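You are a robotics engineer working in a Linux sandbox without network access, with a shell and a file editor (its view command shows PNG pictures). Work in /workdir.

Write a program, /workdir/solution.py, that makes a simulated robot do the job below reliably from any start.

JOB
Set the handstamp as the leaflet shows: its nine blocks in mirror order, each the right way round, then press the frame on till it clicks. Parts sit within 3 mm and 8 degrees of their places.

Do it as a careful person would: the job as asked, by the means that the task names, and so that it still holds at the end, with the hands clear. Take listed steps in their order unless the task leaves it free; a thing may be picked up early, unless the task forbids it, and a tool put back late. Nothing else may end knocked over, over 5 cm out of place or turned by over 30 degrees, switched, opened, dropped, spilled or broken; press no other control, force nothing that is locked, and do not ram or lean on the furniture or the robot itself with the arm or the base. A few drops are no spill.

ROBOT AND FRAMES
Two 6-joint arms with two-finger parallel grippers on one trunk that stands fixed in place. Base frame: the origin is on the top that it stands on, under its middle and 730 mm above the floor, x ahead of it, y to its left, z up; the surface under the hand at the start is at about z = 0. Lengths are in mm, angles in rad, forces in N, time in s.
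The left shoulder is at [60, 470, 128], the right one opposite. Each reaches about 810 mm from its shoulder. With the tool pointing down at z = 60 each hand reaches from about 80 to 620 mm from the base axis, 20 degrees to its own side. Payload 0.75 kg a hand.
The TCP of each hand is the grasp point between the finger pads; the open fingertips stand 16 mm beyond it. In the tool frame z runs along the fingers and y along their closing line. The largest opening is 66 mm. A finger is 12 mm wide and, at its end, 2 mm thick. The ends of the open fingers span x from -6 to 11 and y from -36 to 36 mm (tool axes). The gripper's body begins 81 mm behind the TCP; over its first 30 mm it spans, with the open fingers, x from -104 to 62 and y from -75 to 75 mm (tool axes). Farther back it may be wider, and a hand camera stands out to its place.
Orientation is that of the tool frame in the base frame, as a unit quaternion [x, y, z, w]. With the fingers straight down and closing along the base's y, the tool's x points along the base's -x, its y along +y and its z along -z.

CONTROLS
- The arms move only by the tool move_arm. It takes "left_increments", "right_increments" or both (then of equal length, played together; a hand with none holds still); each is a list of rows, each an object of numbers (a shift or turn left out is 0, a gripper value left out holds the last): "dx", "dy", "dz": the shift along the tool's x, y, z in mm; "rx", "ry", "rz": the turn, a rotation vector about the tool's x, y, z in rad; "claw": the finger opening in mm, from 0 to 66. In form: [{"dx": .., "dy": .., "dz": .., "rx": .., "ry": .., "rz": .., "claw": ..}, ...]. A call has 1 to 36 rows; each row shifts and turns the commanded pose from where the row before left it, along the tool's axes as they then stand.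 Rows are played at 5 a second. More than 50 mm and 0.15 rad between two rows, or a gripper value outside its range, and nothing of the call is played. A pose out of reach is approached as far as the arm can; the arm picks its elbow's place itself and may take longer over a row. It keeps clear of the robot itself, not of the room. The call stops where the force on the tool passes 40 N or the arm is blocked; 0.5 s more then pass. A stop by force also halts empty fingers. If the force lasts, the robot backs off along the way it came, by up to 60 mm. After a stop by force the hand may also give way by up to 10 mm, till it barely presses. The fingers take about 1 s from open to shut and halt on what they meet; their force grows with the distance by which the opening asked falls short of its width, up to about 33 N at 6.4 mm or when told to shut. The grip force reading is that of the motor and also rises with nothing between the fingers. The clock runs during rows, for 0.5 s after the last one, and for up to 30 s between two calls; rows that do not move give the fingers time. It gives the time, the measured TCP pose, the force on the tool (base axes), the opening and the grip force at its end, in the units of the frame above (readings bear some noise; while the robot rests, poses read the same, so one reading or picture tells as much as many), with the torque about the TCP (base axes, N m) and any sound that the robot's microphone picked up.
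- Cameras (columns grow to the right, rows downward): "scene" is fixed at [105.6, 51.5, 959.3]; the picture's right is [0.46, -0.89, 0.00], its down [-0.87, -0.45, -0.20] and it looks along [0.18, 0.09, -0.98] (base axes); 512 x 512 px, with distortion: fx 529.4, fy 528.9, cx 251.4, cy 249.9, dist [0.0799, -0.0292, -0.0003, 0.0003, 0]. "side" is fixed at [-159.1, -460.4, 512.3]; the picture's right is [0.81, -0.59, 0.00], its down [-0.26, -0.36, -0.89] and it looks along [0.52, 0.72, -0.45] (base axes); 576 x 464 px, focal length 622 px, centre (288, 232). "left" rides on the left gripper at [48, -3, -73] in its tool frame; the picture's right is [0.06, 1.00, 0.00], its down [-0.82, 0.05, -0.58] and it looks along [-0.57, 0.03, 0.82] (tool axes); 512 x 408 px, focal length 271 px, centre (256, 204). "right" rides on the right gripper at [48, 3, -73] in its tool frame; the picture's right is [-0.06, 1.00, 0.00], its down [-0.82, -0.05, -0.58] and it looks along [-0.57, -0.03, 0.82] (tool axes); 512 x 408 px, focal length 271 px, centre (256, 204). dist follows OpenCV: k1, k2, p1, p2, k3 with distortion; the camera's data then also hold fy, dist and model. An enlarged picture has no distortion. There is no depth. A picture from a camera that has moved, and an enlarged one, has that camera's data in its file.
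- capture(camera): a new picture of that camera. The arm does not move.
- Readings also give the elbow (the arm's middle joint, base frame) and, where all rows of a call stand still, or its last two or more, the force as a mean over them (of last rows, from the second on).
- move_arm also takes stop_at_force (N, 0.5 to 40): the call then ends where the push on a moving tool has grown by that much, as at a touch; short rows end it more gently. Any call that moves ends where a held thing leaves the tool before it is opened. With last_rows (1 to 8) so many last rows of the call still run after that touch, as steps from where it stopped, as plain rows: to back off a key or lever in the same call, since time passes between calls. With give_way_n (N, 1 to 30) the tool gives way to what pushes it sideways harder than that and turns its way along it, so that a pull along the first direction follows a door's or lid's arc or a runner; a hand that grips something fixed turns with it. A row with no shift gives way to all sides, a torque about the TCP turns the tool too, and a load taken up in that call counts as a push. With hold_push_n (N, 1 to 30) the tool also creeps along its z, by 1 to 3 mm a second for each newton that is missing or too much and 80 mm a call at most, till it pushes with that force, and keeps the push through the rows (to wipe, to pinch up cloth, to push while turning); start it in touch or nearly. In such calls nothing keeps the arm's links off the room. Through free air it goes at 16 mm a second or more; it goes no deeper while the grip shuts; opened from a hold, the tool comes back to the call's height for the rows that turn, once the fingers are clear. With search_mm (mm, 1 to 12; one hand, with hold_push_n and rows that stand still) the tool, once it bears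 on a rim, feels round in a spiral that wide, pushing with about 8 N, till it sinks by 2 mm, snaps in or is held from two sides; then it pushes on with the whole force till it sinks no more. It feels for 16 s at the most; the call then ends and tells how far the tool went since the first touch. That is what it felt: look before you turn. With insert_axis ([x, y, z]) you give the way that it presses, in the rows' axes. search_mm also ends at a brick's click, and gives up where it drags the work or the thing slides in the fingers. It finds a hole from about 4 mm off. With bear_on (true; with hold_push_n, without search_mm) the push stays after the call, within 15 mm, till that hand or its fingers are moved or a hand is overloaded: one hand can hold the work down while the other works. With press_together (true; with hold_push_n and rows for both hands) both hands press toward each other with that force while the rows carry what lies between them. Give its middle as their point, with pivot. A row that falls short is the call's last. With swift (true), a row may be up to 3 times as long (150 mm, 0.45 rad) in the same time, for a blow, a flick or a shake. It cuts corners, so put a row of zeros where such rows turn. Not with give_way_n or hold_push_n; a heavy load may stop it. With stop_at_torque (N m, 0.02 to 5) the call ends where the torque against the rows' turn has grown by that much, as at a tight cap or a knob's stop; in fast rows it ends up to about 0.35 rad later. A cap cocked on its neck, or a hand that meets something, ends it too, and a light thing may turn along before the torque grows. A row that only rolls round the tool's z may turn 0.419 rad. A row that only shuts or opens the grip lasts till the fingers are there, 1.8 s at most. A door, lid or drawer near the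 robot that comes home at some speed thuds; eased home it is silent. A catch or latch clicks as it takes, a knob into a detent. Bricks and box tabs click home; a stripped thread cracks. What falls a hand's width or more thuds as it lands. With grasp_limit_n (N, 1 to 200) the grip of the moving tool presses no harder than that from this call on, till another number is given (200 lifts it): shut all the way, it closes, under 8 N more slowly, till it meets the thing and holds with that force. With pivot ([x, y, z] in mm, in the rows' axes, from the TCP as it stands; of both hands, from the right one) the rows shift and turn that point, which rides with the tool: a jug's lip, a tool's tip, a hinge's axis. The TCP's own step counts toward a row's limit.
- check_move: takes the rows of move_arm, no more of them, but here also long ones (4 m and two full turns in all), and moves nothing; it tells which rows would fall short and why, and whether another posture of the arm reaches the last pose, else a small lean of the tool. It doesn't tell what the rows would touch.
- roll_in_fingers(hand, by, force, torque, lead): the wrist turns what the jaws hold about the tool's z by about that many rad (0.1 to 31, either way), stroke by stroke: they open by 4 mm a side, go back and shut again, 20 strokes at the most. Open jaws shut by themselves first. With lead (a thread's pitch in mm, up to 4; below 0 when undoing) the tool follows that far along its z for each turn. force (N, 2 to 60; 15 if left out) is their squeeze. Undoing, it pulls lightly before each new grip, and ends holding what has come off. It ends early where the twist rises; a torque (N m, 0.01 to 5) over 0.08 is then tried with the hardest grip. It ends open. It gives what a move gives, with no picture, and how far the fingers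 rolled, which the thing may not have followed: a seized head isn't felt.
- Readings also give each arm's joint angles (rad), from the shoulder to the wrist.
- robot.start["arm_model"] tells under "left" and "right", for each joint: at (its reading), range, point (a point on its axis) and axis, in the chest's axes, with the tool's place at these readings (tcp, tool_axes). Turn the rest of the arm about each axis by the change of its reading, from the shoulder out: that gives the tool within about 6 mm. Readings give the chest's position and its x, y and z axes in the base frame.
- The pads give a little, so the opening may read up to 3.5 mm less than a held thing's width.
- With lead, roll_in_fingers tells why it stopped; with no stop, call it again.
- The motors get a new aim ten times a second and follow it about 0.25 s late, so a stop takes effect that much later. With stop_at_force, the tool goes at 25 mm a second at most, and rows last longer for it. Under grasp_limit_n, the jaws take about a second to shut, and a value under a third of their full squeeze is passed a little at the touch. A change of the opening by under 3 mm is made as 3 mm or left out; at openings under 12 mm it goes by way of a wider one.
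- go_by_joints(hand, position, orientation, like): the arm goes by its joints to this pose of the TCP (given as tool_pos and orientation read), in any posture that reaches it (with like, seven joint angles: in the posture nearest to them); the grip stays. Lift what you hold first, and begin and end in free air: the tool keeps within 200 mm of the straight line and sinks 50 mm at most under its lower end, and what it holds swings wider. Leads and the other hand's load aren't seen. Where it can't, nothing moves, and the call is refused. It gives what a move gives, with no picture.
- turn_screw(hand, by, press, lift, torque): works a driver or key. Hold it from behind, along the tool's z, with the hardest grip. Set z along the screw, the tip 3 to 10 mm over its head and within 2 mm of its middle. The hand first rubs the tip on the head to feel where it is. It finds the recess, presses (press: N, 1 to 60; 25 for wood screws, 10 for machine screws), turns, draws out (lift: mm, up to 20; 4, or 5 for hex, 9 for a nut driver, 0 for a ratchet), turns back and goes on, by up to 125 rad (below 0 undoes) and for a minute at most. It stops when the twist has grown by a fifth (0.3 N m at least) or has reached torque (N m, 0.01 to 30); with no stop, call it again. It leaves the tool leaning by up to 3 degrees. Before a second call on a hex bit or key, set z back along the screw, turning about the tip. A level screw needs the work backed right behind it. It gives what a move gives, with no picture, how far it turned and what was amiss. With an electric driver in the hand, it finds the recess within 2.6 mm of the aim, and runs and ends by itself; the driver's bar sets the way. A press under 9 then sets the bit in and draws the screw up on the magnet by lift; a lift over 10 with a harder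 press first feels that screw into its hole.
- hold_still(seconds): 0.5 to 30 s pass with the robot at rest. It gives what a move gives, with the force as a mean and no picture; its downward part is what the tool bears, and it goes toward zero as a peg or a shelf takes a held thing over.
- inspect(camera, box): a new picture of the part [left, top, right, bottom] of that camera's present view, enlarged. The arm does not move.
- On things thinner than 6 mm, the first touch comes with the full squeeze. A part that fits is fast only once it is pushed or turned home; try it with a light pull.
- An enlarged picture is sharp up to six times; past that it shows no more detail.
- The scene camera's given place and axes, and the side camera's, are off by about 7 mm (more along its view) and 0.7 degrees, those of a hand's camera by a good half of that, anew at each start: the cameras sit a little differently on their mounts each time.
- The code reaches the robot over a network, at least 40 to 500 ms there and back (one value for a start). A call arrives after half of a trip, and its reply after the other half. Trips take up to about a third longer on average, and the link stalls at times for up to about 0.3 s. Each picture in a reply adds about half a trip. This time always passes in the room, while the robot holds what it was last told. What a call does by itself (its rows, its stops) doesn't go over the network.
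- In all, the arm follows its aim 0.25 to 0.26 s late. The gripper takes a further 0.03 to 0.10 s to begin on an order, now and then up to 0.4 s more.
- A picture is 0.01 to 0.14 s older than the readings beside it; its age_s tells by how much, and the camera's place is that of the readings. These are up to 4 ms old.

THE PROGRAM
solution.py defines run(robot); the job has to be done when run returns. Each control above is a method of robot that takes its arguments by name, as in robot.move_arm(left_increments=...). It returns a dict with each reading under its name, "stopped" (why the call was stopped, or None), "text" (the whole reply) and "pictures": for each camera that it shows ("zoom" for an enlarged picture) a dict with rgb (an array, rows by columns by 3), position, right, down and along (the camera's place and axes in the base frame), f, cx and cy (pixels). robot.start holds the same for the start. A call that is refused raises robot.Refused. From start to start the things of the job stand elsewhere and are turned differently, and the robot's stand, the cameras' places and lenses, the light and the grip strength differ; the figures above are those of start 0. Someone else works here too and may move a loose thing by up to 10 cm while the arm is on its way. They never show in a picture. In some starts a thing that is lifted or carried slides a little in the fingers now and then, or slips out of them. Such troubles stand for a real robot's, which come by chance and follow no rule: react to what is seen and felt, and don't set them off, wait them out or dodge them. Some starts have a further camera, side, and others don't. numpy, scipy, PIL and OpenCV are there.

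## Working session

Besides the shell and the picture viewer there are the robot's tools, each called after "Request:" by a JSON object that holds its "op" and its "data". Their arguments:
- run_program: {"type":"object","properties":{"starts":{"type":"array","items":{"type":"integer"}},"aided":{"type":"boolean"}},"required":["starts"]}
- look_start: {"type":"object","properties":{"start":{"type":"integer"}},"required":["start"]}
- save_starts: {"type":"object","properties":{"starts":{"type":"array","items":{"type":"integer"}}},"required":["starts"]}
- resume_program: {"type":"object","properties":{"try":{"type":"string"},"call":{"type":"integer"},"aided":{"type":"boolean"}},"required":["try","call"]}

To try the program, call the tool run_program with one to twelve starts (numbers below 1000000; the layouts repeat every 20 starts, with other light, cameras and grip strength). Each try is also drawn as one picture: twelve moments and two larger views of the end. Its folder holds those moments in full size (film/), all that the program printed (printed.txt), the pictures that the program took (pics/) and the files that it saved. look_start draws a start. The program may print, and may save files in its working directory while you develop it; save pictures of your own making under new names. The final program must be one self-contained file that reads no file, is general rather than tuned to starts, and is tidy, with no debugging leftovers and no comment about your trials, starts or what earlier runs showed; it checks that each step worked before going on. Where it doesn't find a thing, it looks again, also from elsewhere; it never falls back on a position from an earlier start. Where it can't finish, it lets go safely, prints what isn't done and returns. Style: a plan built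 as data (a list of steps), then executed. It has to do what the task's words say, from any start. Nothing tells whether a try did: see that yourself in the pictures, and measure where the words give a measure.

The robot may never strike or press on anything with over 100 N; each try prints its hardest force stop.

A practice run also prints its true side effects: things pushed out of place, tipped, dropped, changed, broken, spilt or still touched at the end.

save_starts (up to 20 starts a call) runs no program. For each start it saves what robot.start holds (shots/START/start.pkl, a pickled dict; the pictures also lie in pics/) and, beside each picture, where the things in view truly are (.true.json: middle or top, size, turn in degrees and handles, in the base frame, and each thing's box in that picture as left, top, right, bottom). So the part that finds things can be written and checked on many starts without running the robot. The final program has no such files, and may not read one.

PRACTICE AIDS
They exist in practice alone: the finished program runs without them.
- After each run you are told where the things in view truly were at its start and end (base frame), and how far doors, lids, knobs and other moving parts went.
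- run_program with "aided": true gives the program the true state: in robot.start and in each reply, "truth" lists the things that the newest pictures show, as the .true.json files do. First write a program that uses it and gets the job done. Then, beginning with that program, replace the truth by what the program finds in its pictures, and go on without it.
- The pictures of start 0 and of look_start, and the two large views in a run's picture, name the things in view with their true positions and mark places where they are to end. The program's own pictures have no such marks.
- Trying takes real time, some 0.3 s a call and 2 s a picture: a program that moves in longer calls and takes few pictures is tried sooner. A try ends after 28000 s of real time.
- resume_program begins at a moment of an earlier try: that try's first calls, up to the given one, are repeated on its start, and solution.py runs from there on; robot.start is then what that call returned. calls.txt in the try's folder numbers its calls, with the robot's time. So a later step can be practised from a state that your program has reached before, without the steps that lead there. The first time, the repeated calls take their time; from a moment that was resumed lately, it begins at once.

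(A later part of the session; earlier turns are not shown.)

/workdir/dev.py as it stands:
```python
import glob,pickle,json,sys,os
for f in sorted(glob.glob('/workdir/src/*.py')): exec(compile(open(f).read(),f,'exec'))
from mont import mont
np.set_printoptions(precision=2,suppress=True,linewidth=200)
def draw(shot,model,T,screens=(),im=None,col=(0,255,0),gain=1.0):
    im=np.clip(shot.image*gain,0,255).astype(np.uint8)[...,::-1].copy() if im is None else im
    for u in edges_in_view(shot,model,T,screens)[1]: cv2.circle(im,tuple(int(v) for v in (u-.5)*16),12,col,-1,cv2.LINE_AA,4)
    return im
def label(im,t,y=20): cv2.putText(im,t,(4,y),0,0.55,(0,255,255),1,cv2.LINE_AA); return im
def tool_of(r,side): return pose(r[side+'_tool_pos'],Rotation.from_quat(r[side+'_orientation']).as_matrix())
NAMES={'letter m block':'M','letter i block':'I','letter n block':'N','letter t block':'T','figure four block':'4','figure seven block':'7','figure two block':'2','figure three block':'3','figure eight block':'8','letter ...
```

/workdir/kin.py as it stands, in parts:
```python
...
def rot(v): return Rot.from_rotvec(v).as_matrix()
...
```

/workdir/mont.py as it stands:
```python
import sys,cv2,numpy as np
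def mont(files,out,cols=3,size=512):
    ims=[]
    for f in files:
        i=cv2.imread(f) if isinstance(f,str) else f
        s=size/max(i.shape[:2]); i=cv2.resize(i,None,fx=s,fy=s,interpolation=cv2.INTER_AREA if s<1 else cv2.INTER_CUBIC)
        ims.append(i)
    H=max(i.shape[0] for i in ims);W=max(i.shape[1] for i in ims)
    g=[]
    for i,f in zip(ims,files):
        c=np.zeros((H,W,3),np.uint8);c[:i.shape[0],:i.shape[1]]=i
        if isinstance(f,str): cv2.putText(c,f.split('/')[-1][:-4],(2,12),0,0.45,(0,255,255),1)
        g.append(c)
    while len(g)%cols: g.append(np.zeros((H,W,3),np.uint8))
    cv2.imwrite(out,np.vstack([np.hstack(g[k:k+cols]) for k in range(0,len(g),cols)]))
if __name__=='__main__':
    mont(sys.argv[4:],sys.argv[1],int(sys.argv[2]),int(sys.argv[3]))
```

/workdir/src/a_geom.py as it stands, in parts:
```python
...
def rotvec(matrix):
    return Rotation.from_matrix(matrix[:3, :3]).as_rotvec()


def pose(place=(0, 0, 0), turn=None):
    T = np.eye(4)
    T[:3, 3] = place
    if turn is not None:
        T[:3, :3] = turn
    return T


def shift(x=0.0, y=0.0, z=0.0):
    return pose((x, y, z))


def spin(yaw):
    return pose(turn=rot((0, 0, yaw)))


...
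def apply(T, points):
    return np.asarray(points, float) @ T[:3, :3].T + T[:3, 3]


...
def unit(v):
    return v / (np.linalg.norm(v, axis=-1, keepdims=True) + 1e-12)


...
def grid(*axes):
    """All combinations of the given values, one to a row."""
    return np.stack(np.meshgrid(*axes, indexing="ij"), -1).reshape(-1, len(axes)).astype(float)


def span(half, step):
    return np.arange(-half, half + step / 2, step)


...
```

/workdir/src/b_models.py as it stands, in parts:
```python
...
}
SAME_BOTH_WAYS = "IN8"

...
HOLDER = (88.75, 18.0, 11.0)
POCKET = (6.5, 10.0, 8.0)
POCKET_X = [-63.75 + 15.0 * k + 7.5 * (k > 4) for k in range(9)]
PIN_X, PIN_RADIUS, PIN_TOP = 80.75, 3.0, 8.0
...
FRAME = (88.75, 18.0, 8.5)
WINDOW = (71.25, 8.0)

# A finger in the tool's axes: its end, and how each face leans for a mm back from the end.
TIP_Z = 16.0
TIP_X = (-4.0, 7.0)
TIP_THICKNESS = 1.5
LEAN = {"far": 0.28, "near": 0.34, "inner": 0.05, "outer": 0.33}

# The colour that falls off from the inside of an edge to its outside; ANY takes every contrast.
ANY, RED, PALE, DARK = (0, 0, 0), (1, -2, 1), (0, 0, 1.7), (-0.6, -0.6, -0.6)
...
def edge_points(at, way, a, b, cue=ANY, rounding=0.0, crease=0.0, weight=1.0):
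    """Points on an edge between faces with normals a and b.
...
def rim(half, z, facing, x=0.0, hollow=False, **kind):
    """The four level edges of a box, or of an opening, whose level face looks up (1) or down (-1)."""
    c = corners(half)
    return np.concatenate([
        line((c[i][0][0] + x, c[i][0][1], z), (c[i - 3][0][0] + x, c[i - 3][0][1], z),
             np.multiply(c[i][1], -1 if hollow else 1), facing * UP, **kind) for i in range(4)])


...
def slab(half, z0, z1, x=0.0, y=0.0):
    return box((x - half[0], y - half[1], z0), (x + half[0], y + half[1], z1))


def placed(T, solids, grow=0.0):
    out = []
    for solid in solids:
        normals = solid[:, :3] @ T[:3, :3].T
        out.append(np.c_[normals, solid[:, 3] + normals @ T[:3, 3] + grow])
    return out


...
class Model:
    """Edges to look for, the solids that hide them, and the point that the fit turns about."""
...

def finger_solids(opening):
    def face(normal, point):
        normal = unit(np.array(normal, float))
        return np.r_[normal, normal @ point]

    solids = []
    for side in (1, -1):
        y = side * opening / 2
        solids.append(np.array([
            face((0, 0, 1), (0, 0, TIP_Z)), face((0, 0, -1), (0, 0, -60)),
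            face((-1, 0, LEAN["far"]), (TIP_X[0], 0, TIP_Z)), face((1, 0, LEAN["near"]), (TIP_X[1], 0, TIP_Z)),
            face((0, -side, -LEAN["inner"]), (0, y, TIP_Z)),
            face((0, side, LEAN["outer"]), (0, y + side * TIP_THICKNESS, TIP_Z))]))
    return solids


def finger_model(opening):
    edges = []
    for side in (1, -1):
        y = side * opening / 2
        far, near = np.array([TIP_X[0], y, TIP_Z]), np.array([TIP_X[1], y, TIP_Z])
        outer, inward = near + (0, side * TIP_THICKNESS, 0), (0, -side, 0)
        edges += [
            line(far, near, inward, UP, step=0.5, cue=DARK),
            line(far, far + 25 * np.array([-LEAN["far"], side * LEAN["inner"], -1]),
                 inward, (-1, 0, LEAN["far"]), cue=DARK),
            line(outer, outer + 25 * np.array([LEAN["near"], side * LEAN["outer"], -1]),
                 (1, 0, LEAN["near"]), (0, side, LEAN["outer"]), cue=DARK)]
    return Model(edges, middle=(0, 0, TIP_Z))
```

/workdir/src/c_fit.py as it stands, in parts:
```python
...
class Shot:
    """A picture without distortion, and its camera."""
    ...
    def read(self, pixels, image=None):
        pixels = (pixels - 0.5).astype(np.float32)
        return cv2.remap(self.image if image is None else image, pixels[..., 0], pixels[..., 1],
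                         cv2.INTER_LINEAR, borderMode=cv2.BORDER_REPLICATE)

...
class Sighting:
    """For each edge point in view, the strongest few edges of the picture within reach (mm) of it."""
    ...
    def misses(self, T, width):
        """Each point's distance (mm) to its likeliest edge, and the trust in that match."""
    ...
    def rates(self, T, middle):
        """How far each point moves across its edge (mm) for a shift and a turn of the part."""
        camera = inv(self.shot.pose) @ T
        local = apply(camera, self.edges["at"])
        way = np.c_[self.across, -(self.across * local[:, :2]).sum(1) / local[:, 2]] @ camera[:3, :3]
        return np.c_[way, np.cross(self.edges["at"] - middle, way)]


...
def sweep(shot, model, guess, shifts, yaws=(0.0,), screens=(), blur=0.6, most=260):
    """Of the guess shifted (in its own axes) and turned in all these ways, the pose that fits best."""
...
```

```bash
cd /workdir && python3 - <<'E'
import re
s=open('src/b_models.py').read()
a=s.index('FOOT = ');b=s.index('SAME_BOTH_WAYS')
new='''FOOT = (6.0, 9.5, 8.2)
STEM = (6.0, 7.42, 23.6)
STEM_ROUNDING = 0.47
GLYPH_TOP = 25.1
STROKE = 0.84
W, H = 3.95, 5.63
LOOP = [(1.94, 0), (W, 1.76), (W, 3.87), (1.94, H), (-1.94, H), (-W, 3.87), (-W, 1.76), (-1.94, 0), (1.94, 0)]
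GLYPHS = {
    "M": [[(-W, -H), (-W, H), (0, -0.75), (W, H), (W, -H)]],
    "I": [[(-2.5, H), (2.5, H)], [(0, H), (0, -H)], [(-2.5, -H), (2.5, -H)]],
    "N": [[(-W, H), (-W, -H), (W, H), (W, -H)]],
    "T": [[(-W, H), (W, H)], [(0, H), (0, -H)]],
    "4": [[(-1.98, -H), (-1.98, H), (W, -2.5), (-W, -2.5)]],
    "7": [[(W, H), (-W, H), (1.32, -H)]],
    "2": [[(W, 3.9), (1.97, H), (-1.97, H), (-W, 3.9), (-W, 1.8), (W, -H), (-W, -H)]],
    "3": [[(3.9, 4.2), (2.1, H), (-2, H), (-3.8, 3.95), (-3.8, 1.7), (-2.04, 0.1), (0.7, 0.15)],
          [(-2.04, 0.1), (-W, -1.66), (-W, -3.9), (-2, -H), (2.06, -H), (3.9, -4.2)]],
    "8": [LOOP, [(x, -y) for x, y in LOOP]],
    "K": [[(W, H), (W, -H)], [(-W, H), (3.85, -0.94)], [(1.37, 1.18), (-W, -H)]],
    "A": [[(-W, -H), (0, H), (W, -H)], [(-2.57, -2.25), (2.57, -2.25)]],
    "6": [[(-2.3, H), (0.42, H), (W, 1.95), (W, -3.83), (1.96, -H), (-1.96, -H), (-W, -3.83),
           (-W, -0.92), (-1.91, 0.97), (W, 0.97)]],
}
'''
open('src/b_models.py','w').write(s[:a]+new+s[b:])
E
python3 - <<'E'
exec(open('/workdir/dev.py').read())
out,truth=pickle.load(open('/workdir/runs/006_start2/views.pkl','rb'))
ims=[]
for t,r in out:
    if t.startswith('fingz'):
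        s=Shot(r['pictures']['zoom']); ims.append(label(np.clip(s.image*1.6,0,255).astype(np.uint8)[...,::-1].copy(),t))
        print(t,s.pose[:3,3],s.f,s.centre,s.size)
mont(ims,'/workdir/v/a.png',3,512)
E
cat runs/006_start2/calls.txt | head -30
```

```text
fingz66 [ 128.4 -247.2  137.7] 577.5 [256.  234.9] [512 408]
fingz50 [ 128.5 -247.5  137.4] 577.5 [256.  234.9] [512 408]
fingz36 [ 128.7 -247.6  137.1] 577.5 [256.  234.9] [512 408]
fingz24 [ 128.6 -247.5  136.7] 577.5 [256.  234.9] [512 408]
fingz15 [ 128.7 -247.5  136.7] 577.5 [256.  234.9] [512 408]
fingz0 [ 128.6 -247.5  136.6] 577.5 [256.  234.9] [512 408]
1 1.3 s move_arm
2 3.4 s move_arm
3 3.8 s inspect
4 4.3 s inspect
5 4.8 s inspect
6 5.4 s inspect
7 8.8 s move_arm
8 9.9 s move_arm
9 11.8 s hold_still
10 12.1 s capture
11 12.6 s inspect
12 14.1 s move_arm
13 15.9 s hold_still
14 16.3 s capture
15 16.8 s inspect
16 18.2 s move_arm
17 20.1 s hold_still
18 20.5 s capture
19 21.0 s inspect
20 22.5 s move_arm
21 24.3 s hold_still
22 24.7 s capture
23 25.2 s inspect
24 26.7 s move_arm
25 28.5 s hold_still
26 28.9 s capture
27 29.4 s inspect
28 30.9 s move_arm
29 32.7 s hold_still
30 33.1 s capture
```

View /workdir/v/a.png

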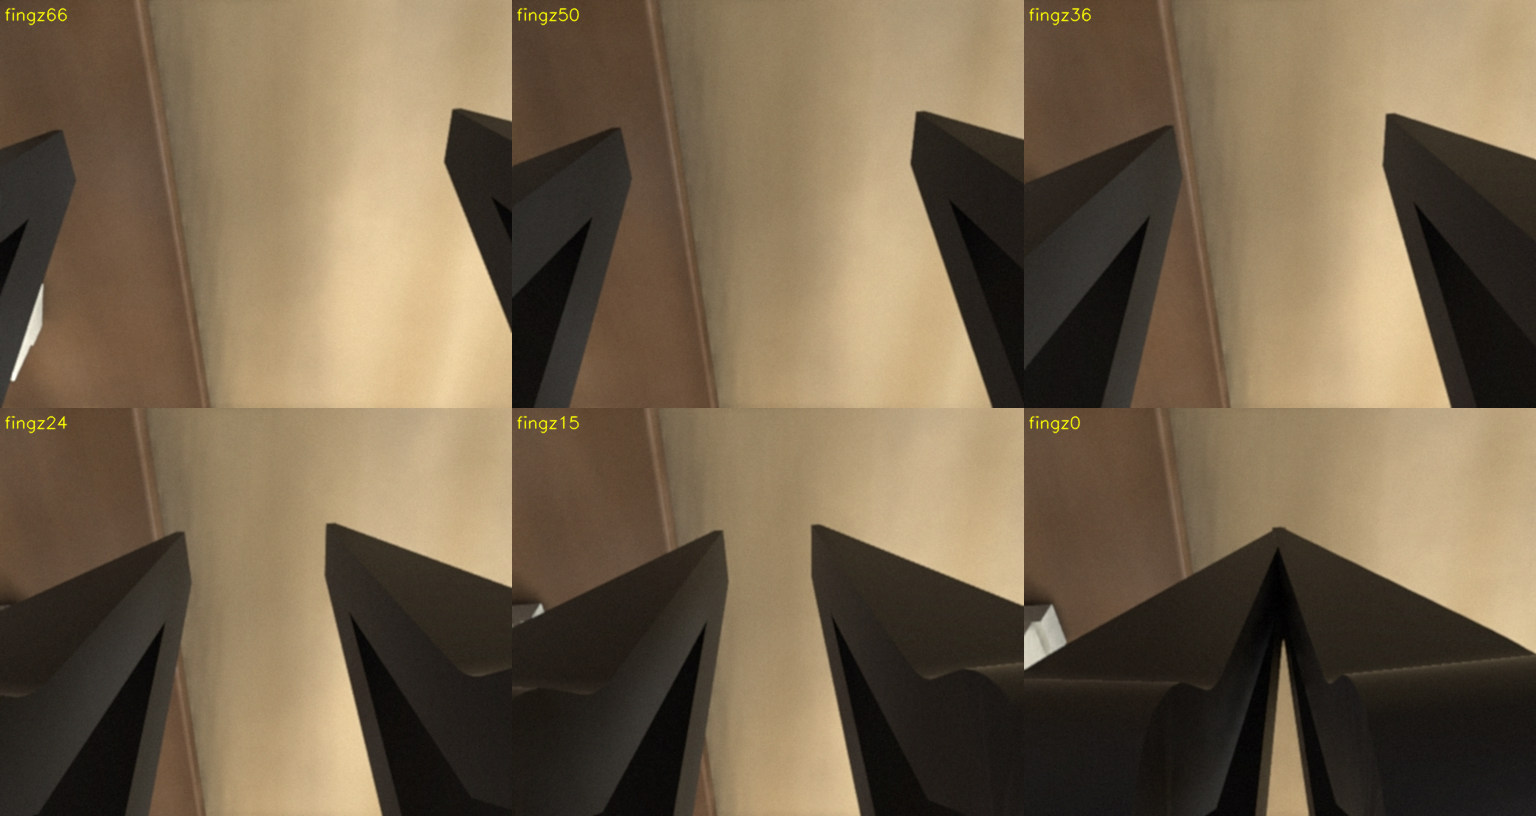

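```bash
cd /workdir && cat > cal_finger.py <<'E'
exec(open('dev.py').read())
np.set_printoptions(precision=3,suppress=True,linewidth=200)
out,truth=pickle.load(open('runs/006_start2/views.pkl','rb'))
st=pickle.load(open('shots/2/start.pkl','rb'))
mount=inv(tool_of(st,'right'))@Shot(st['pictures']['right']).pose
print(mount)
groups=[];g=[]
for t,r in out:
    if t.startswith('fingz') and t!='fingz0':
        s=Shot(r['pictures']['zoom']);s.pose=mount.copy();g.append((s,float(t[5:])))
groups.append(g)
for k in range(20):
    st=pickle.load(open(f'shots/{k}/start.pkl','rb'))
    for side in('left','right'):
        s=Shot(st['pictures'][side]);s.pose=inv(tool_of(st,side))@s.pose
        groups.append([(s,66.0)])
print(st['left_grip_width'])
def build(x,op):
    x0,x1,z,far,near,inner,outer,th,gap=x
    edges=[]
    for side in(1,-1):
        y=side*(op/2+gap);F,N=np.array([x0,y,z]),np.array([x1,y,z]);O=N+(0,side*th,0);inw=(0,-side,0)
        def ln(a,b,n,A,B):
            t=np.linspace(.08,.92,n)[:,None];return edge_points(a+t*(b-a),unit(b-a),A,B,cue=DARK)
        edges+=[ln(F,N,16,inw,UP),ln(F,F+22*np.array([-far,side*inner,-1]),22,inw,(-1,0,far)),
                ln(O,O+18*np.array([near,side*outer,-1]),18,(1,0,near),(0,side,outer))]
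    m=Model(edges,middle=(0,0,z));m.edges['crease']=np.arange(len(m.edges))*1e-9
    return m
x=np.array([-4,7,16,.28,.34,.05,.33,1.5,0.])
P=[]
for g in groups:
    s,op=g[len(g)//2];m=build(x,op)
    T,sc=sweep(s,m,np.eye(4),grid(span(9,1),span(9,1),span(9,1.5)))
    P.append(T)
sl=np.array([4,4,4,.007,.007,.007])
for it,reach in enumerate([2.5,2,1.5,1,.8,.6,.6,.5]):
    H=np.diag(1/np.array([3,3,3,.3,.3,.3,.05,1,1.])**2);b=H@(np.array([-4,7,16,.28,.34,.05,.33,1.5,0.])-x);fo=[]
    for k,g in enumerate(groups):
      for rep in range(3):
        T=P[k];A=np.diag(1/sl**2);mid=np.array([0,0,16.]);off=inv(T);a=A@np.r_[apply(off,mid)-mid,rotvec(off)];B=np.zeros((6,9));C=np.zeros((9,9));c=np.zeros(9);f=[]
        for s,op in g:
            m=build(x,op);S=Sighting(s,m,T,(),reach);miss,tr=S.misses(T,reach*.4);J=S.rates(T,mid)
            idx=np.round(S.edges['crease']*1e9).astype(int)
            G=np.stack([((build(x+1e-4*np.eye(9)[i],op).edges['at'][idx]-m.edges['at'][idx])/1e-4*J[:,:3]).sum(1) for i in range(9)],1)
            w=tr/(.05**2+(.3/S.scale)**2)
            A+=J.T@(J*w[:,None]);a+=J.T@(w*miss);B+=J.T@(G*w[:,None]);C+=G.T@(G*w[:,None]);c+=G.T@(w*miss);f.append((S.misses(T,.3)[1]>.15).mean())
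        st_=np.linalg.solve(A,a);P[k]=T@pose(mid+st_[:3],rot(st_[3:]))@pose(-mid)
      fo.append(np.mean(f))
      if np.mean(f)>.5 or it<4:
        K=np.linalg.solve(A,B);H+=C-B.T@K;b+=c-K.T@a
    x=x+np.linalg.solve(H,b);print(x,np.sqrt(np.diag(np.linalg.inv(H))),np.mean(fo))
D=np.array([np.r_[apply(T,[0,0,16])-[0,0,16],np.degrees(rotvec(T))] for T in P]);print(np.c_[D,fo]);print(D.mean(0),D.std(0))
ims=[draw(s,build(x,op),P[0],gain=1.6) for s,op in groups[0][::2]]+[draw(groups[k][0][0],build(x,66),P[k],gain=1.6) for k in np.argsort(fo)[:3]]
mont(ims,'v/a.png',3,512)
E
python3 cal_finger.py
```

```text
[[ -0.061  -0.816  -0.575  48.04 ]
 [  0.998  -0.049  -0.036   3.101]
 [  0.001  -0.576   0.818 -74.24 ]
 [  0.      0.      0.      1.   ]]
65.9
[-1.789  7.549 16.077  0.364  0.314  0.088  0.055  2.531  0.089] [0.6   0.6   0.613 0.004 0.003 0.002 0.012 0.129 0.013] 0.4400113055081919
[-1.781  7.714 16.245  0.341  0.28   0.089  0.198  2.154  0.042] [0.6   0.6   0.613 0.003 0.003 0.001 0.008 0.079 0.012] 0.9606255645889793
[-1.777  7.858 16.212  0.347  0.23   0.092  0.351  1.771  0.022] [0.6   0.6   0.613 0.003 0.004 0.001 0.011 0.114 0.012] 0.9601480836236934
[-1.777  7.877 16.172  0.349  0.207  0.094  0.416  1.72   0.015] [0.6   0.601 0.613 0.003 0.004 0.002 0.014 0.145 0.012] 0.9664634146341463
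[-1.781  7.869 16.157  0.349  0.204  0.094  0.425  1.731  0.014] [0.6   0.601 0.613 0.003 0.005 0.002 0.015 0.157 0.012] 0.9658101045296169
[-1.783  7.863 16.155  0.349  0.204  0.094  0.427  1.735  0.013] [0.6   0.601 0.613 0.003 0.005 0.002 0.015 0.16  0.012] 0.9653745644599302
[-1.784  7.863 16.155  0.349  0.204  0.094  0.427  1.73   0.013] [0.6   0.601 0.613 0.003 0.005 0.002 0.015 0.16  0.012] 0.9649390243902439
[-1.785  7.859 16.154  0.348  0.204  0.094  0.427  1.73   0.013] [0.6   0.601 0.613 0.004 0.005 0.002 0.015 0.161 0.012] 0.9653745644599302
[[ -0.186   0.355   0.618  -0.172   0.195   0.171   1.   ]
 [ -0.697   1.441  -4.062   0.062  -0.136   0.362   1.   ]
 [ -0.219   0.846  -4.13   -0.11   -0.054  -1.791   0.75 ]
 [ -1.546  -1.585   3.476   0.209   0.627   0.298   1.   ]
 [  2.377  -0.657  -0.01   -0.03    0.132   0.02    0.92 ]
 [  1.219  -3.825  -0.535   0.409   0.053   0.505   1.   ]
 [  0.006   0.385  -0.35   -0.096   0.159   0.201   1.   ]
 [ -4.404   0.26    3.589   0.145  -0.1     0.355   1.   ]
 [-11.416  -3.689   6.516  -0.054  -0.464  -0.215   1.   ]
 [ -1.867  -1.774  -2.785   0.039  -0.007   0.058   1.   ]
 [  1.853  -2.228  -3.94   -0.046  -0.309  -0.134   1.   ]
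 [ -2.101   3.023   5.654  -0.142   0.024   0.238   1.   ]
 [ -1.427   0.967   1.548  -0.527  -0.402  -0.048   1.   ]
 [ -0.765   0.831   3.633   0.209  -0.477   0.047   0.92 ]
 [  1.434  -0.643  -5.001  -0.18   -0.28   -0.298   0.991]
 [  5.448   4.217  -2.399   0.162  -0.209  -0.043   1.   ]
 [ -5.14   -1.041   1.749  -0.003  -0.076  -0.31    1.   ]
 [ -4.811   1.396   0.487  -0.183  -0.086   0.621   0.973]
 [  1.638   2.405  -1.018  -0.031  -0.125  -0.457   0.857]
 [  0.204  -0.186  -3.971   0.251   0.041   0.245   1.   ]
 [ -2.989  -4.816   5.28   -0.113   0.185   0.301   0.955]
 [ -1.433   5.245   4.101   0.169  -0.089  -0.095   0.991]
 [  0.463   0.029  -6.119  -0.098   0.289   0.236   0.991]
 [  1.617  -2.328   8.892  -0.039   0.134   0.466   0.964]
 [  3.648   0.428  -5.968  -0.272  -0.134  -0.152   0.973]
 [  2.471   0.34   -2.698  -0.075   0.011  -0.037   1.   ]
 [  2.813   0.017  -4.613   0.024   0.378   0.12    0.982]
 [  6.218  -2.858  -0.686   0.319   0.265   0.431   0.964]
 [ -3.009  -3.13    7.051   0.101  -0.229  -0.031   0.982]
 [ -0.205  -3.998   2.544   0.286  -0.515   0.01    1.   ]
 [  5.926   0.463  -6.798   0.102   0.297  -0.42    1.   ]
 [  0.691   4.186  -2.533   0.248   0.006   0.155   0.938]
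 [  2.998   1.414  -1.924  -0.166   0.333  -0.201   0.982]
 [ -0.429  -6.432   5.317   0.225   0.113   0.681   0.75 ]
 [ -1.153  -0.505   0.723   0.075   0.014  -0.019   0.929]
 [  2.265   5.152  -0.039   0.394  -0.012  -0.133   0.839]
 [  0.515   2.11   -1.332   0.069  -0.217   0.128   1.   ]
 [  2.16   -0.116  -3.739   0.242   0.193   0.041   1.   ]
 [  2.416   4.011   3.387  -0.     -0.151   0.1     0.964]
 [ -1.738  -3.516   1.472   0.385  -0.112   0.426   0.964]
 [  2.58   -1.274  -1.442   0.086  -0.135   0.195   1.   ]]
[ 0.132 -0.124 -0.001  0.046 -0.021  0.049] [3.192 2.671 3.895 0.195 0.241 0.393]
```

View /workdir/v/a.png

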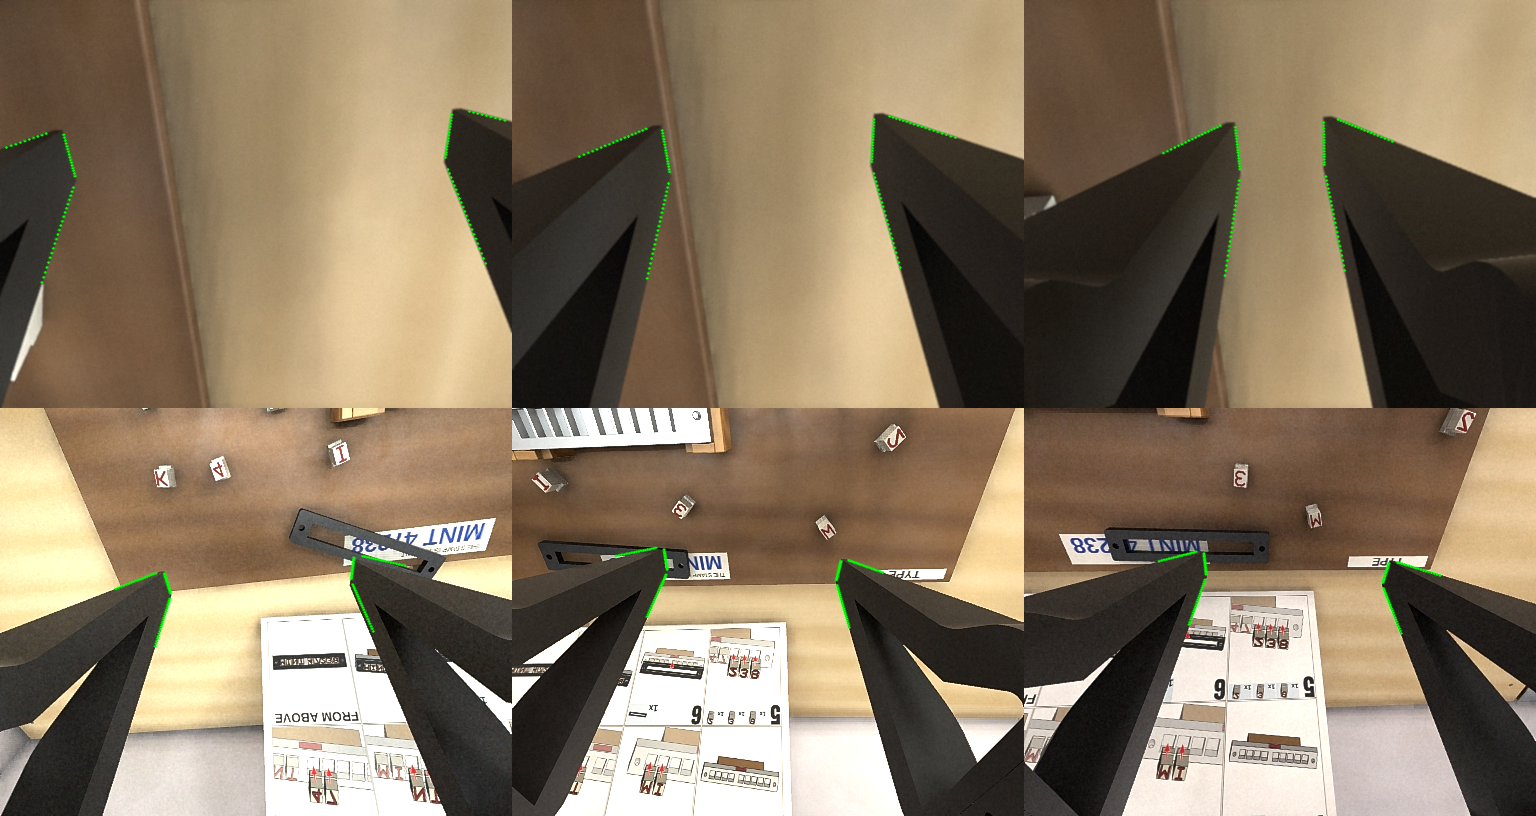

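```bash
cd /workdir && python3 - <<'E'
exec(open('/workdir/dev.py').read())
out,truth=pickle.load(open('/workdir/runs/006_start2/views.pkl','rb'))
g=lambda tag:[label(Shot(r['pictures'][list(r['pictures'])[0]]).image.astype(np.uint8)[...,::-1].copy(),t+str(i)) for i,(t,r) in enumerate(out) if t==tag]
h,hz,f,fz=g('h'),g('hz'),g('f'),g('fz')
mont([h[0],hz[0],hz[3],h[6],hz[6],hz[9],f[0],fz[0],fz[4]],'/workdir/v/a.png',3,512)
for t in truth: 
    if 'block' not in t['name']: print(t)
E
```

```text
Traceback (most recent call last):
  File "<stdin>", line 7, in <module>
TypeError: string indices must be integers, not 'str'
```

View /workdir/v/a.png

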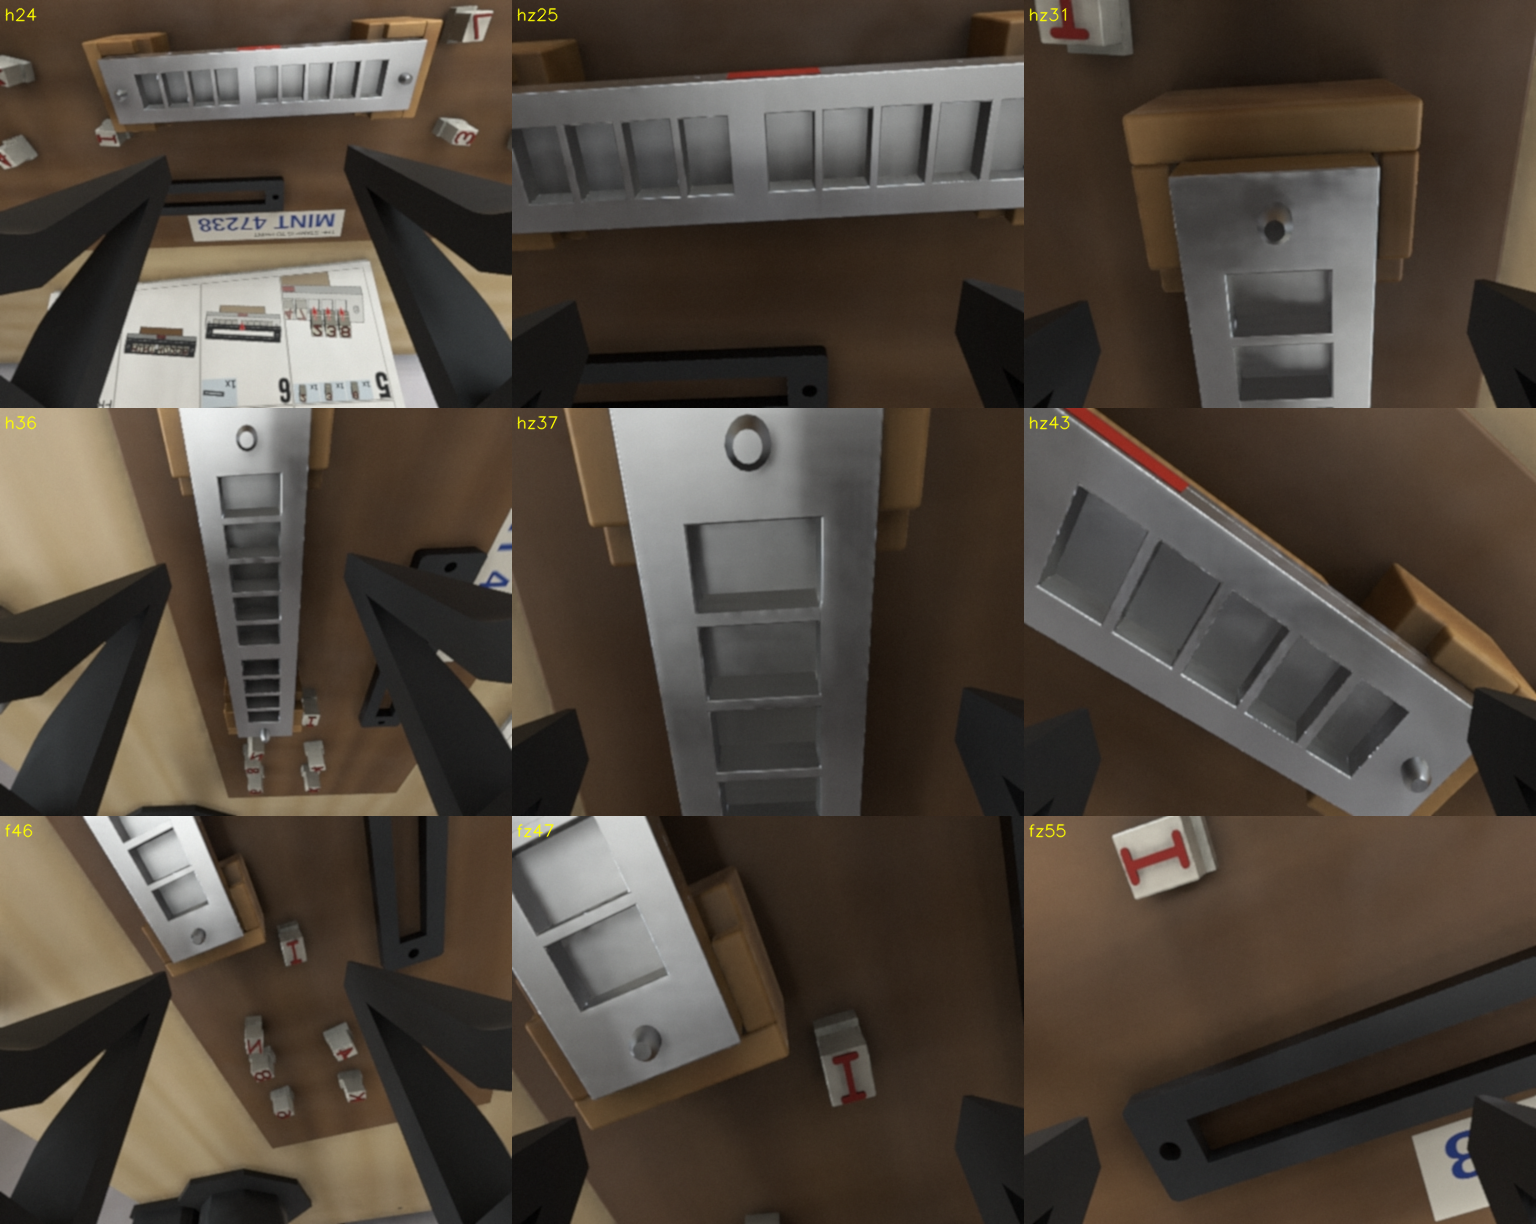

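```bash
cd /workdir && python3 - <<'E'
s=open('src/b_models.py').read()
a=s.index('# A finger in the tool');b=s.index('# The colour that falls')
s=s[:a]+'''# A finger in the tool's axes: its end, and how each face leans for a mm back from the end.
TIP_Z = 16.0
TIP_X = (-1.8, 7.85)
TIP_THICKNESS = 1.73
LEAN = {"far": 0.348, "near": 0.204, "inner": 0.094, "outer": 0.427}

'''+s[b:]
s=s.replace('far + 25 * np','far + 22 * np').replace('outer + 25 * np','outer + 18 * np')
a=s.index('def finger_solids')
s=s[:a]+'''def holder_model(filled=()):
    """The holder, with blocks in the filled pockets."""
    edges = [rim(HOLDER, 0, 1, step=1.5, crease=0.3)]
    edges += [rim(POCKET, 0, 1, x, hollow=True, crease=0.4) for k, x in enumerate(POCKET_X) if k not in filled]
    solids = [slab((PIN_RADIUS + 0.5,) * 2, 0, PIN_TOP + 0.5, x) for x in (-PIN_X, PIN_X)]
    solids += [slab(np.add(STEM, 1), 0, GLYPH_TOP - POCKET[2] + 1, POCKET_X[k]) for k in filled]
    return Model(edges, solids, blend=0.2)


FRAME_SOLIDS = [
    *(slab((FRAME[0] - 1, (FRAME[1] - WINDOW[1]) / 2), 0, FRAME[2], y=s * (FRAME[1] + WINDOW[1]) / 2) for s in (1, -1)),
    *(slab(((FRAME[0] - WINDOW[0]) / 2, FRAME[1] - 1), 0, FRAME[2], x=s * (FRAME[0] + WINDOW[0]) / 2) for s in (1, -1))]


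def frame_model():
    edges = []
    for z, facing in ((0, -1), (FRAME[2], 1)):
        edges += [rim(FRAME, z, facing, step=1.5, trim=4.0, cue=DARK, rounding=FRAME_ROUNDING),
                  rim(WINDOW, z, facing, hollow=True, step=1.5, cue=DARK, rounding=FRAME_ROUNDING)]
    return Model(edges, FRAME_SOLIDS, (0, 0, FRAME[2] / 2))


'''+s[a:]
s=s.replace('WINDOW = (71.25, 8.0)\n','WINDOW = (71.25, 8.0)\nFRAME_ROUNDING = 0.3\n')
open('src/b_models.py','w').write(s)
E
python3 - <<'E'
import pickle
out,truth=pickle.load(open('/workdir/runs/006_start2/views.pkl','rb'))
for k,v in truth.items():
    if 'block' not in k: print(k,v)
print(truth['letter m block'])
E
cat shots/2/pics/*scene.true.json | python3 -c "
import json,sys
d=json.load(sys.stdin);print(json.dumps(d)[:1500])"
```

```text
retaining frame {'name': 'retaining frame', 'centre': [328.0, -31.0, 15.0], 'size': [178.0, 36.0, 9.0], 'yaw': 90.0, 'tilt': 0, 'foot_top_z': [10.0, 19.0]}
handstamp leaflet {'name': 'handstamp leaflet', 'centre': [556.0, -36.0, 133.0], 'size': [420.0, 193.0, 265.0], 'yaw': -84.0, 'tilt': 0, 'foot_top_z': [0.0, 265.0]}
type holder {'name': 'type holder', 'centre': [220.0, 40.0, 40.0], 'size': [178.0, 36.0, 56.0], 'yaw': -90.0, 'tilt': 0, 'foot_top_z': [12.0, 68.0]}
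type board {'name': 'type board', 'centre': [280.0, 40.0, 27.0], 'size': [720.0, 240.0, 54.0], 'yaw': -90.0, 'tilt': 0, 'foot_top_z': [0.0, 54.0]}
{'name': 'letter m block', 'centre': [282.0, 252.0, 23.0], 'size': [12.0, 19.0, 26.0], 'yaw': -74.0, 'tilt': 0, 'foot_top_z': [10.0, 37.0]}
{"time_s": 0.0, "things": [{"name": "letter m block", "centre": [282.0, 252.0, 23.0], "size": [12.0, 19.0, 26.0], "yaw": -74.0, "tilt": 0, "foot_top_z": [10.0, 37.0], "box": [128, 202, 140, 218]}, {"name": "letter i block", "centre": [257.0, -76.0, 23.0], "size": [12.0, 19.0, 26.0], "yaw": -5.0, "tilt": 0, "foot_top_z": [10.0, 37.0], "box": [329, 229, 342, 242]}, {"name": "letter n block", "centre": [210.0, -134.0, 23.0], "size": [12.0, 19.0, 26.0], "yaw": 164.0, "tilt": 0, "foot_top_z": [10.0, 37.0], "box": [364, 260, 379, 274]}, {"name": "letter t block", "centre": [205.0, 245.0, 23.0], "size": [12.0, 19.0, 26.0], "yaw": -99.0, "tilt": 0, "foot_top_z": [10.0, 37.0], "box": [128, 250, 140, 265]}, {"name": "figure four block", "centre": [270.0, -165.0, 23.0], "size": [12.0, 19.0, 26.0], "yaw": -79.0, "tilt": 0, "foot_top_z": [10.0, 37.0], "box": [386, 224, 398, 239]}, {"name": "figure seven block", "centre": [200.0, 170.0, 23.0], "size": [12.0, 19.0, 26.0], "yaw": 91.0, "tilt": 0, "foot_top_z": [10.0, 37.0], "box": [175, 256, 185, 270]}, {"name": "figure two block", "centre": [270.0, 300.0, 23.0], "size": [12.0, 19.0, 26.0], "yaw": -80.0, "tilt": 0, "foot_top_z": [10.0, 37.0], "box": [98, 208, 109, 223]}, {"name": "figure three block", "centre": [270.0, 190.0, 23.0], "size": [12.0, 19.0, 26.0], "yaw": -8.0, "tilt": 0, "foot_top_z": [10.0, 37.0], "box": [165, 213, 179, 225]}, {"name": "figure eight block", "centre": [205.0, -165.0, 23.0], "size": [12.0, 19.0, 26.0], "yaw": -87
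```

```bash
cd /workdir && cat > cal_holder.py <<'E'
exec(open('dev.py').read())
import time
np.set_printoptions(precision=2,suppress=True,linewidth=200)
out,truth=pickle.load(open('runs/006_start2/views.pkl','rb'))
st=pickle.load(open('shots/2/start.pkl','rb'))
mount=inv(tool_of(st,'right'))@Shot(st['pictures']['right']).pose
H0=shift(220,40,60)@spin(-np.pi/2)
V=[];ims=[]
for i,(t,r) in enumerate(out):
    if t!='h':continue
    s,z=Shot(r['pictures']['right']),Shot(out[i+1][1]['pictures']['zoom'])
    scr=placed(s.pose@inv(mount),finger_solids(66),1.0);m=holder_model()
    t0=time.time()
    T,sc=sweep(s,m,H0,grid(span(14,1),span(14,1),span(8,4)),span(.06,.03),scr)
    t1=time.time()
    F=fit([s],m,T,(5,5,8,.05,.05,.05),(3,2,1),scr);F=fit([s,z],m,T,(5,5,8,.05,.05,.05),(1,.6),scr,start=F.pose)
    Fz=fit([z],m,T,(5,5,8,.05,.05,.05),(1,.6),scr,start=F.pose)
    D=inv(H0)@F.pose;Dz=inv(F.pose)@Fz.pose
    print(i,round(sc,2),round(F.found,2),D[:3,3],np.degrees(rotvec(D)),'|',Dz[:3,3],np.degrees(rotvec(Dz)),round(t1-t0,2),round(time.time()-t1,2))
    V.append((s,z,scr,F.pose));ims.append(draw(z,m,F.pose,scr))
mont(ims,'v/a.png',4,400)
# residuals by kind of edge
acc={}
for s,z,scr,T in V:
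    for sh in (z,):
        S=Sighting(sh,m,T,scr,.6);miss,tr=S.misses(T,.3);W=S.rates(T,np.zeros(3))[:,:3];e=S.edges
        eye=apply(inv(T),sh.eye);cre=((eye-e['at'])*e['a']).sum(1)>0
        d=miss/(W*e['a']).sum(1)
        for ei,di,ti,c in zip(e,d,tr,cre):
            outer=abs(ei['at'][1])>17.9 or abs(ei['at'][0])>88
            acc.setdefault(('outer' if outer else 'pocket','x' if abs(ei['a'][0])>.5 else 'y','crease' if c else 'outline'),[]).append((di,ti))
for k,v in sorted(acc.items()):
    v=np.array(v);g=v[:,1]>.1;print(k,len(v),round(g.mean(),2),np.percentile(v[g,0],[10,25,50,75,90]))
E
python3 cal_holder.py
```

```text
24 0.6 0.72 [-1.24 -2.3   0.66] [ 1.19  0.51 -0.39] | [ 0.   -0.02  0.23] [-1.08  0.04  0.01] 1.03 0.08
26 0.64 0.63 [-0.27  0.06 -1.26] [ 1.89 -0.35 -1.11] | [ 0.2  -0.73  2.31] [-1.23  1.95  0.73] 1.03 0.06
28 0.66 0.73 [-1.7  -1.26  0.19] [ 0.53 -0.7  -0.63] | [ 0.01  0.04 -0.28] [ 0.41 -0.01 -0.01] 1.04 0.08
30 0.67 0.55 [ 0.73 -1.11  0.9 ] [-0.99  0.32 -0.7 ] | [-0.18  0.09 -0.63] [ 0.17 -0.12 -0.08] 1.03 0.07
32 0.7 0.66 [-0.14 -1.58  0.71] [-1.47  0.65 -0.65] | [-0.02  0.02 -0.39] [-0.41 -0.62 -0.02] 1.08 0.08
34 0.74 0.73 [-1.27 -1.66  0.66] [-2.08 -0.65 -0.26] | [-0.05  0.01 -0.42] [-0.29  0.43 -0.  ] 1.03 0.06
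36 0.66 0.66 [-0.62 -1.34 -0.07] [-1.46  0.04 -0.39] | [ 0.06 -0.01 -0.17] [ 0.63 -0.11  0.01] 1.07 0.09
38 0.71 0.73 [ 0.34 -1.07  0.22] [-1.07 -0.38 -0.63] | [ 0.03 -0.03 -0.18] [0.77 0.3  0.04] 1.29 0.07
40 0.7 0.92 [ 0.76 -0.13  1.89] [-0.33  1.59 -0.75] | [ 0.02 -0.01 -0.3 ] [ 0.07 -0.13  0.  ] 1.09 0.06
42 0.68 0.72 [-1.53 -1.5   0.24] [-2.01 -0.57 -0.65] | [ 0.    0.   -0.19] [0.27 0.27 0.12] 1.07 0.07
44 0.73 0.82 [ 1.31 -0.56  1.6 ] [ 0.55  2.04 -0.16] | [0.06 0.13 0.51] [ 0.61  0.52 -0.1 ] 1.06 0.04
('outer', 'x', 'crease') 24 0.21 [-0.23 -0.18 -0.1  -0.08 -0.06]
('outer', 'x', 'outline') 97 0.96 [-0.3  -0.18 -0.15 -0.07 -0.03]
('outer', 'y', 'crease') 293 1.0 [-0.2  -0.14 -0.07  0.03  0.19]
('outer', 'y', 'outline') 812 1.0 [-0.11 -0.08 -0.04  0.    0.04]
('pocket', 'x', 'crease') 931 0.96 [-0.18 -0.08  0.01  0.09  0.19]
('pocket', 'x', 'outline') 825 0.86 [-0.11 -0.05  0.    0.09  0.21]
('pocket', 'y', 'crease') 811 0.82 [-0.28 -0.19  0.08  0.23  0.3 ]
('pocket', 'y', 'outline') 295 0.93 [-0.15 -0.1  -0.05  0.06  0.19]
```

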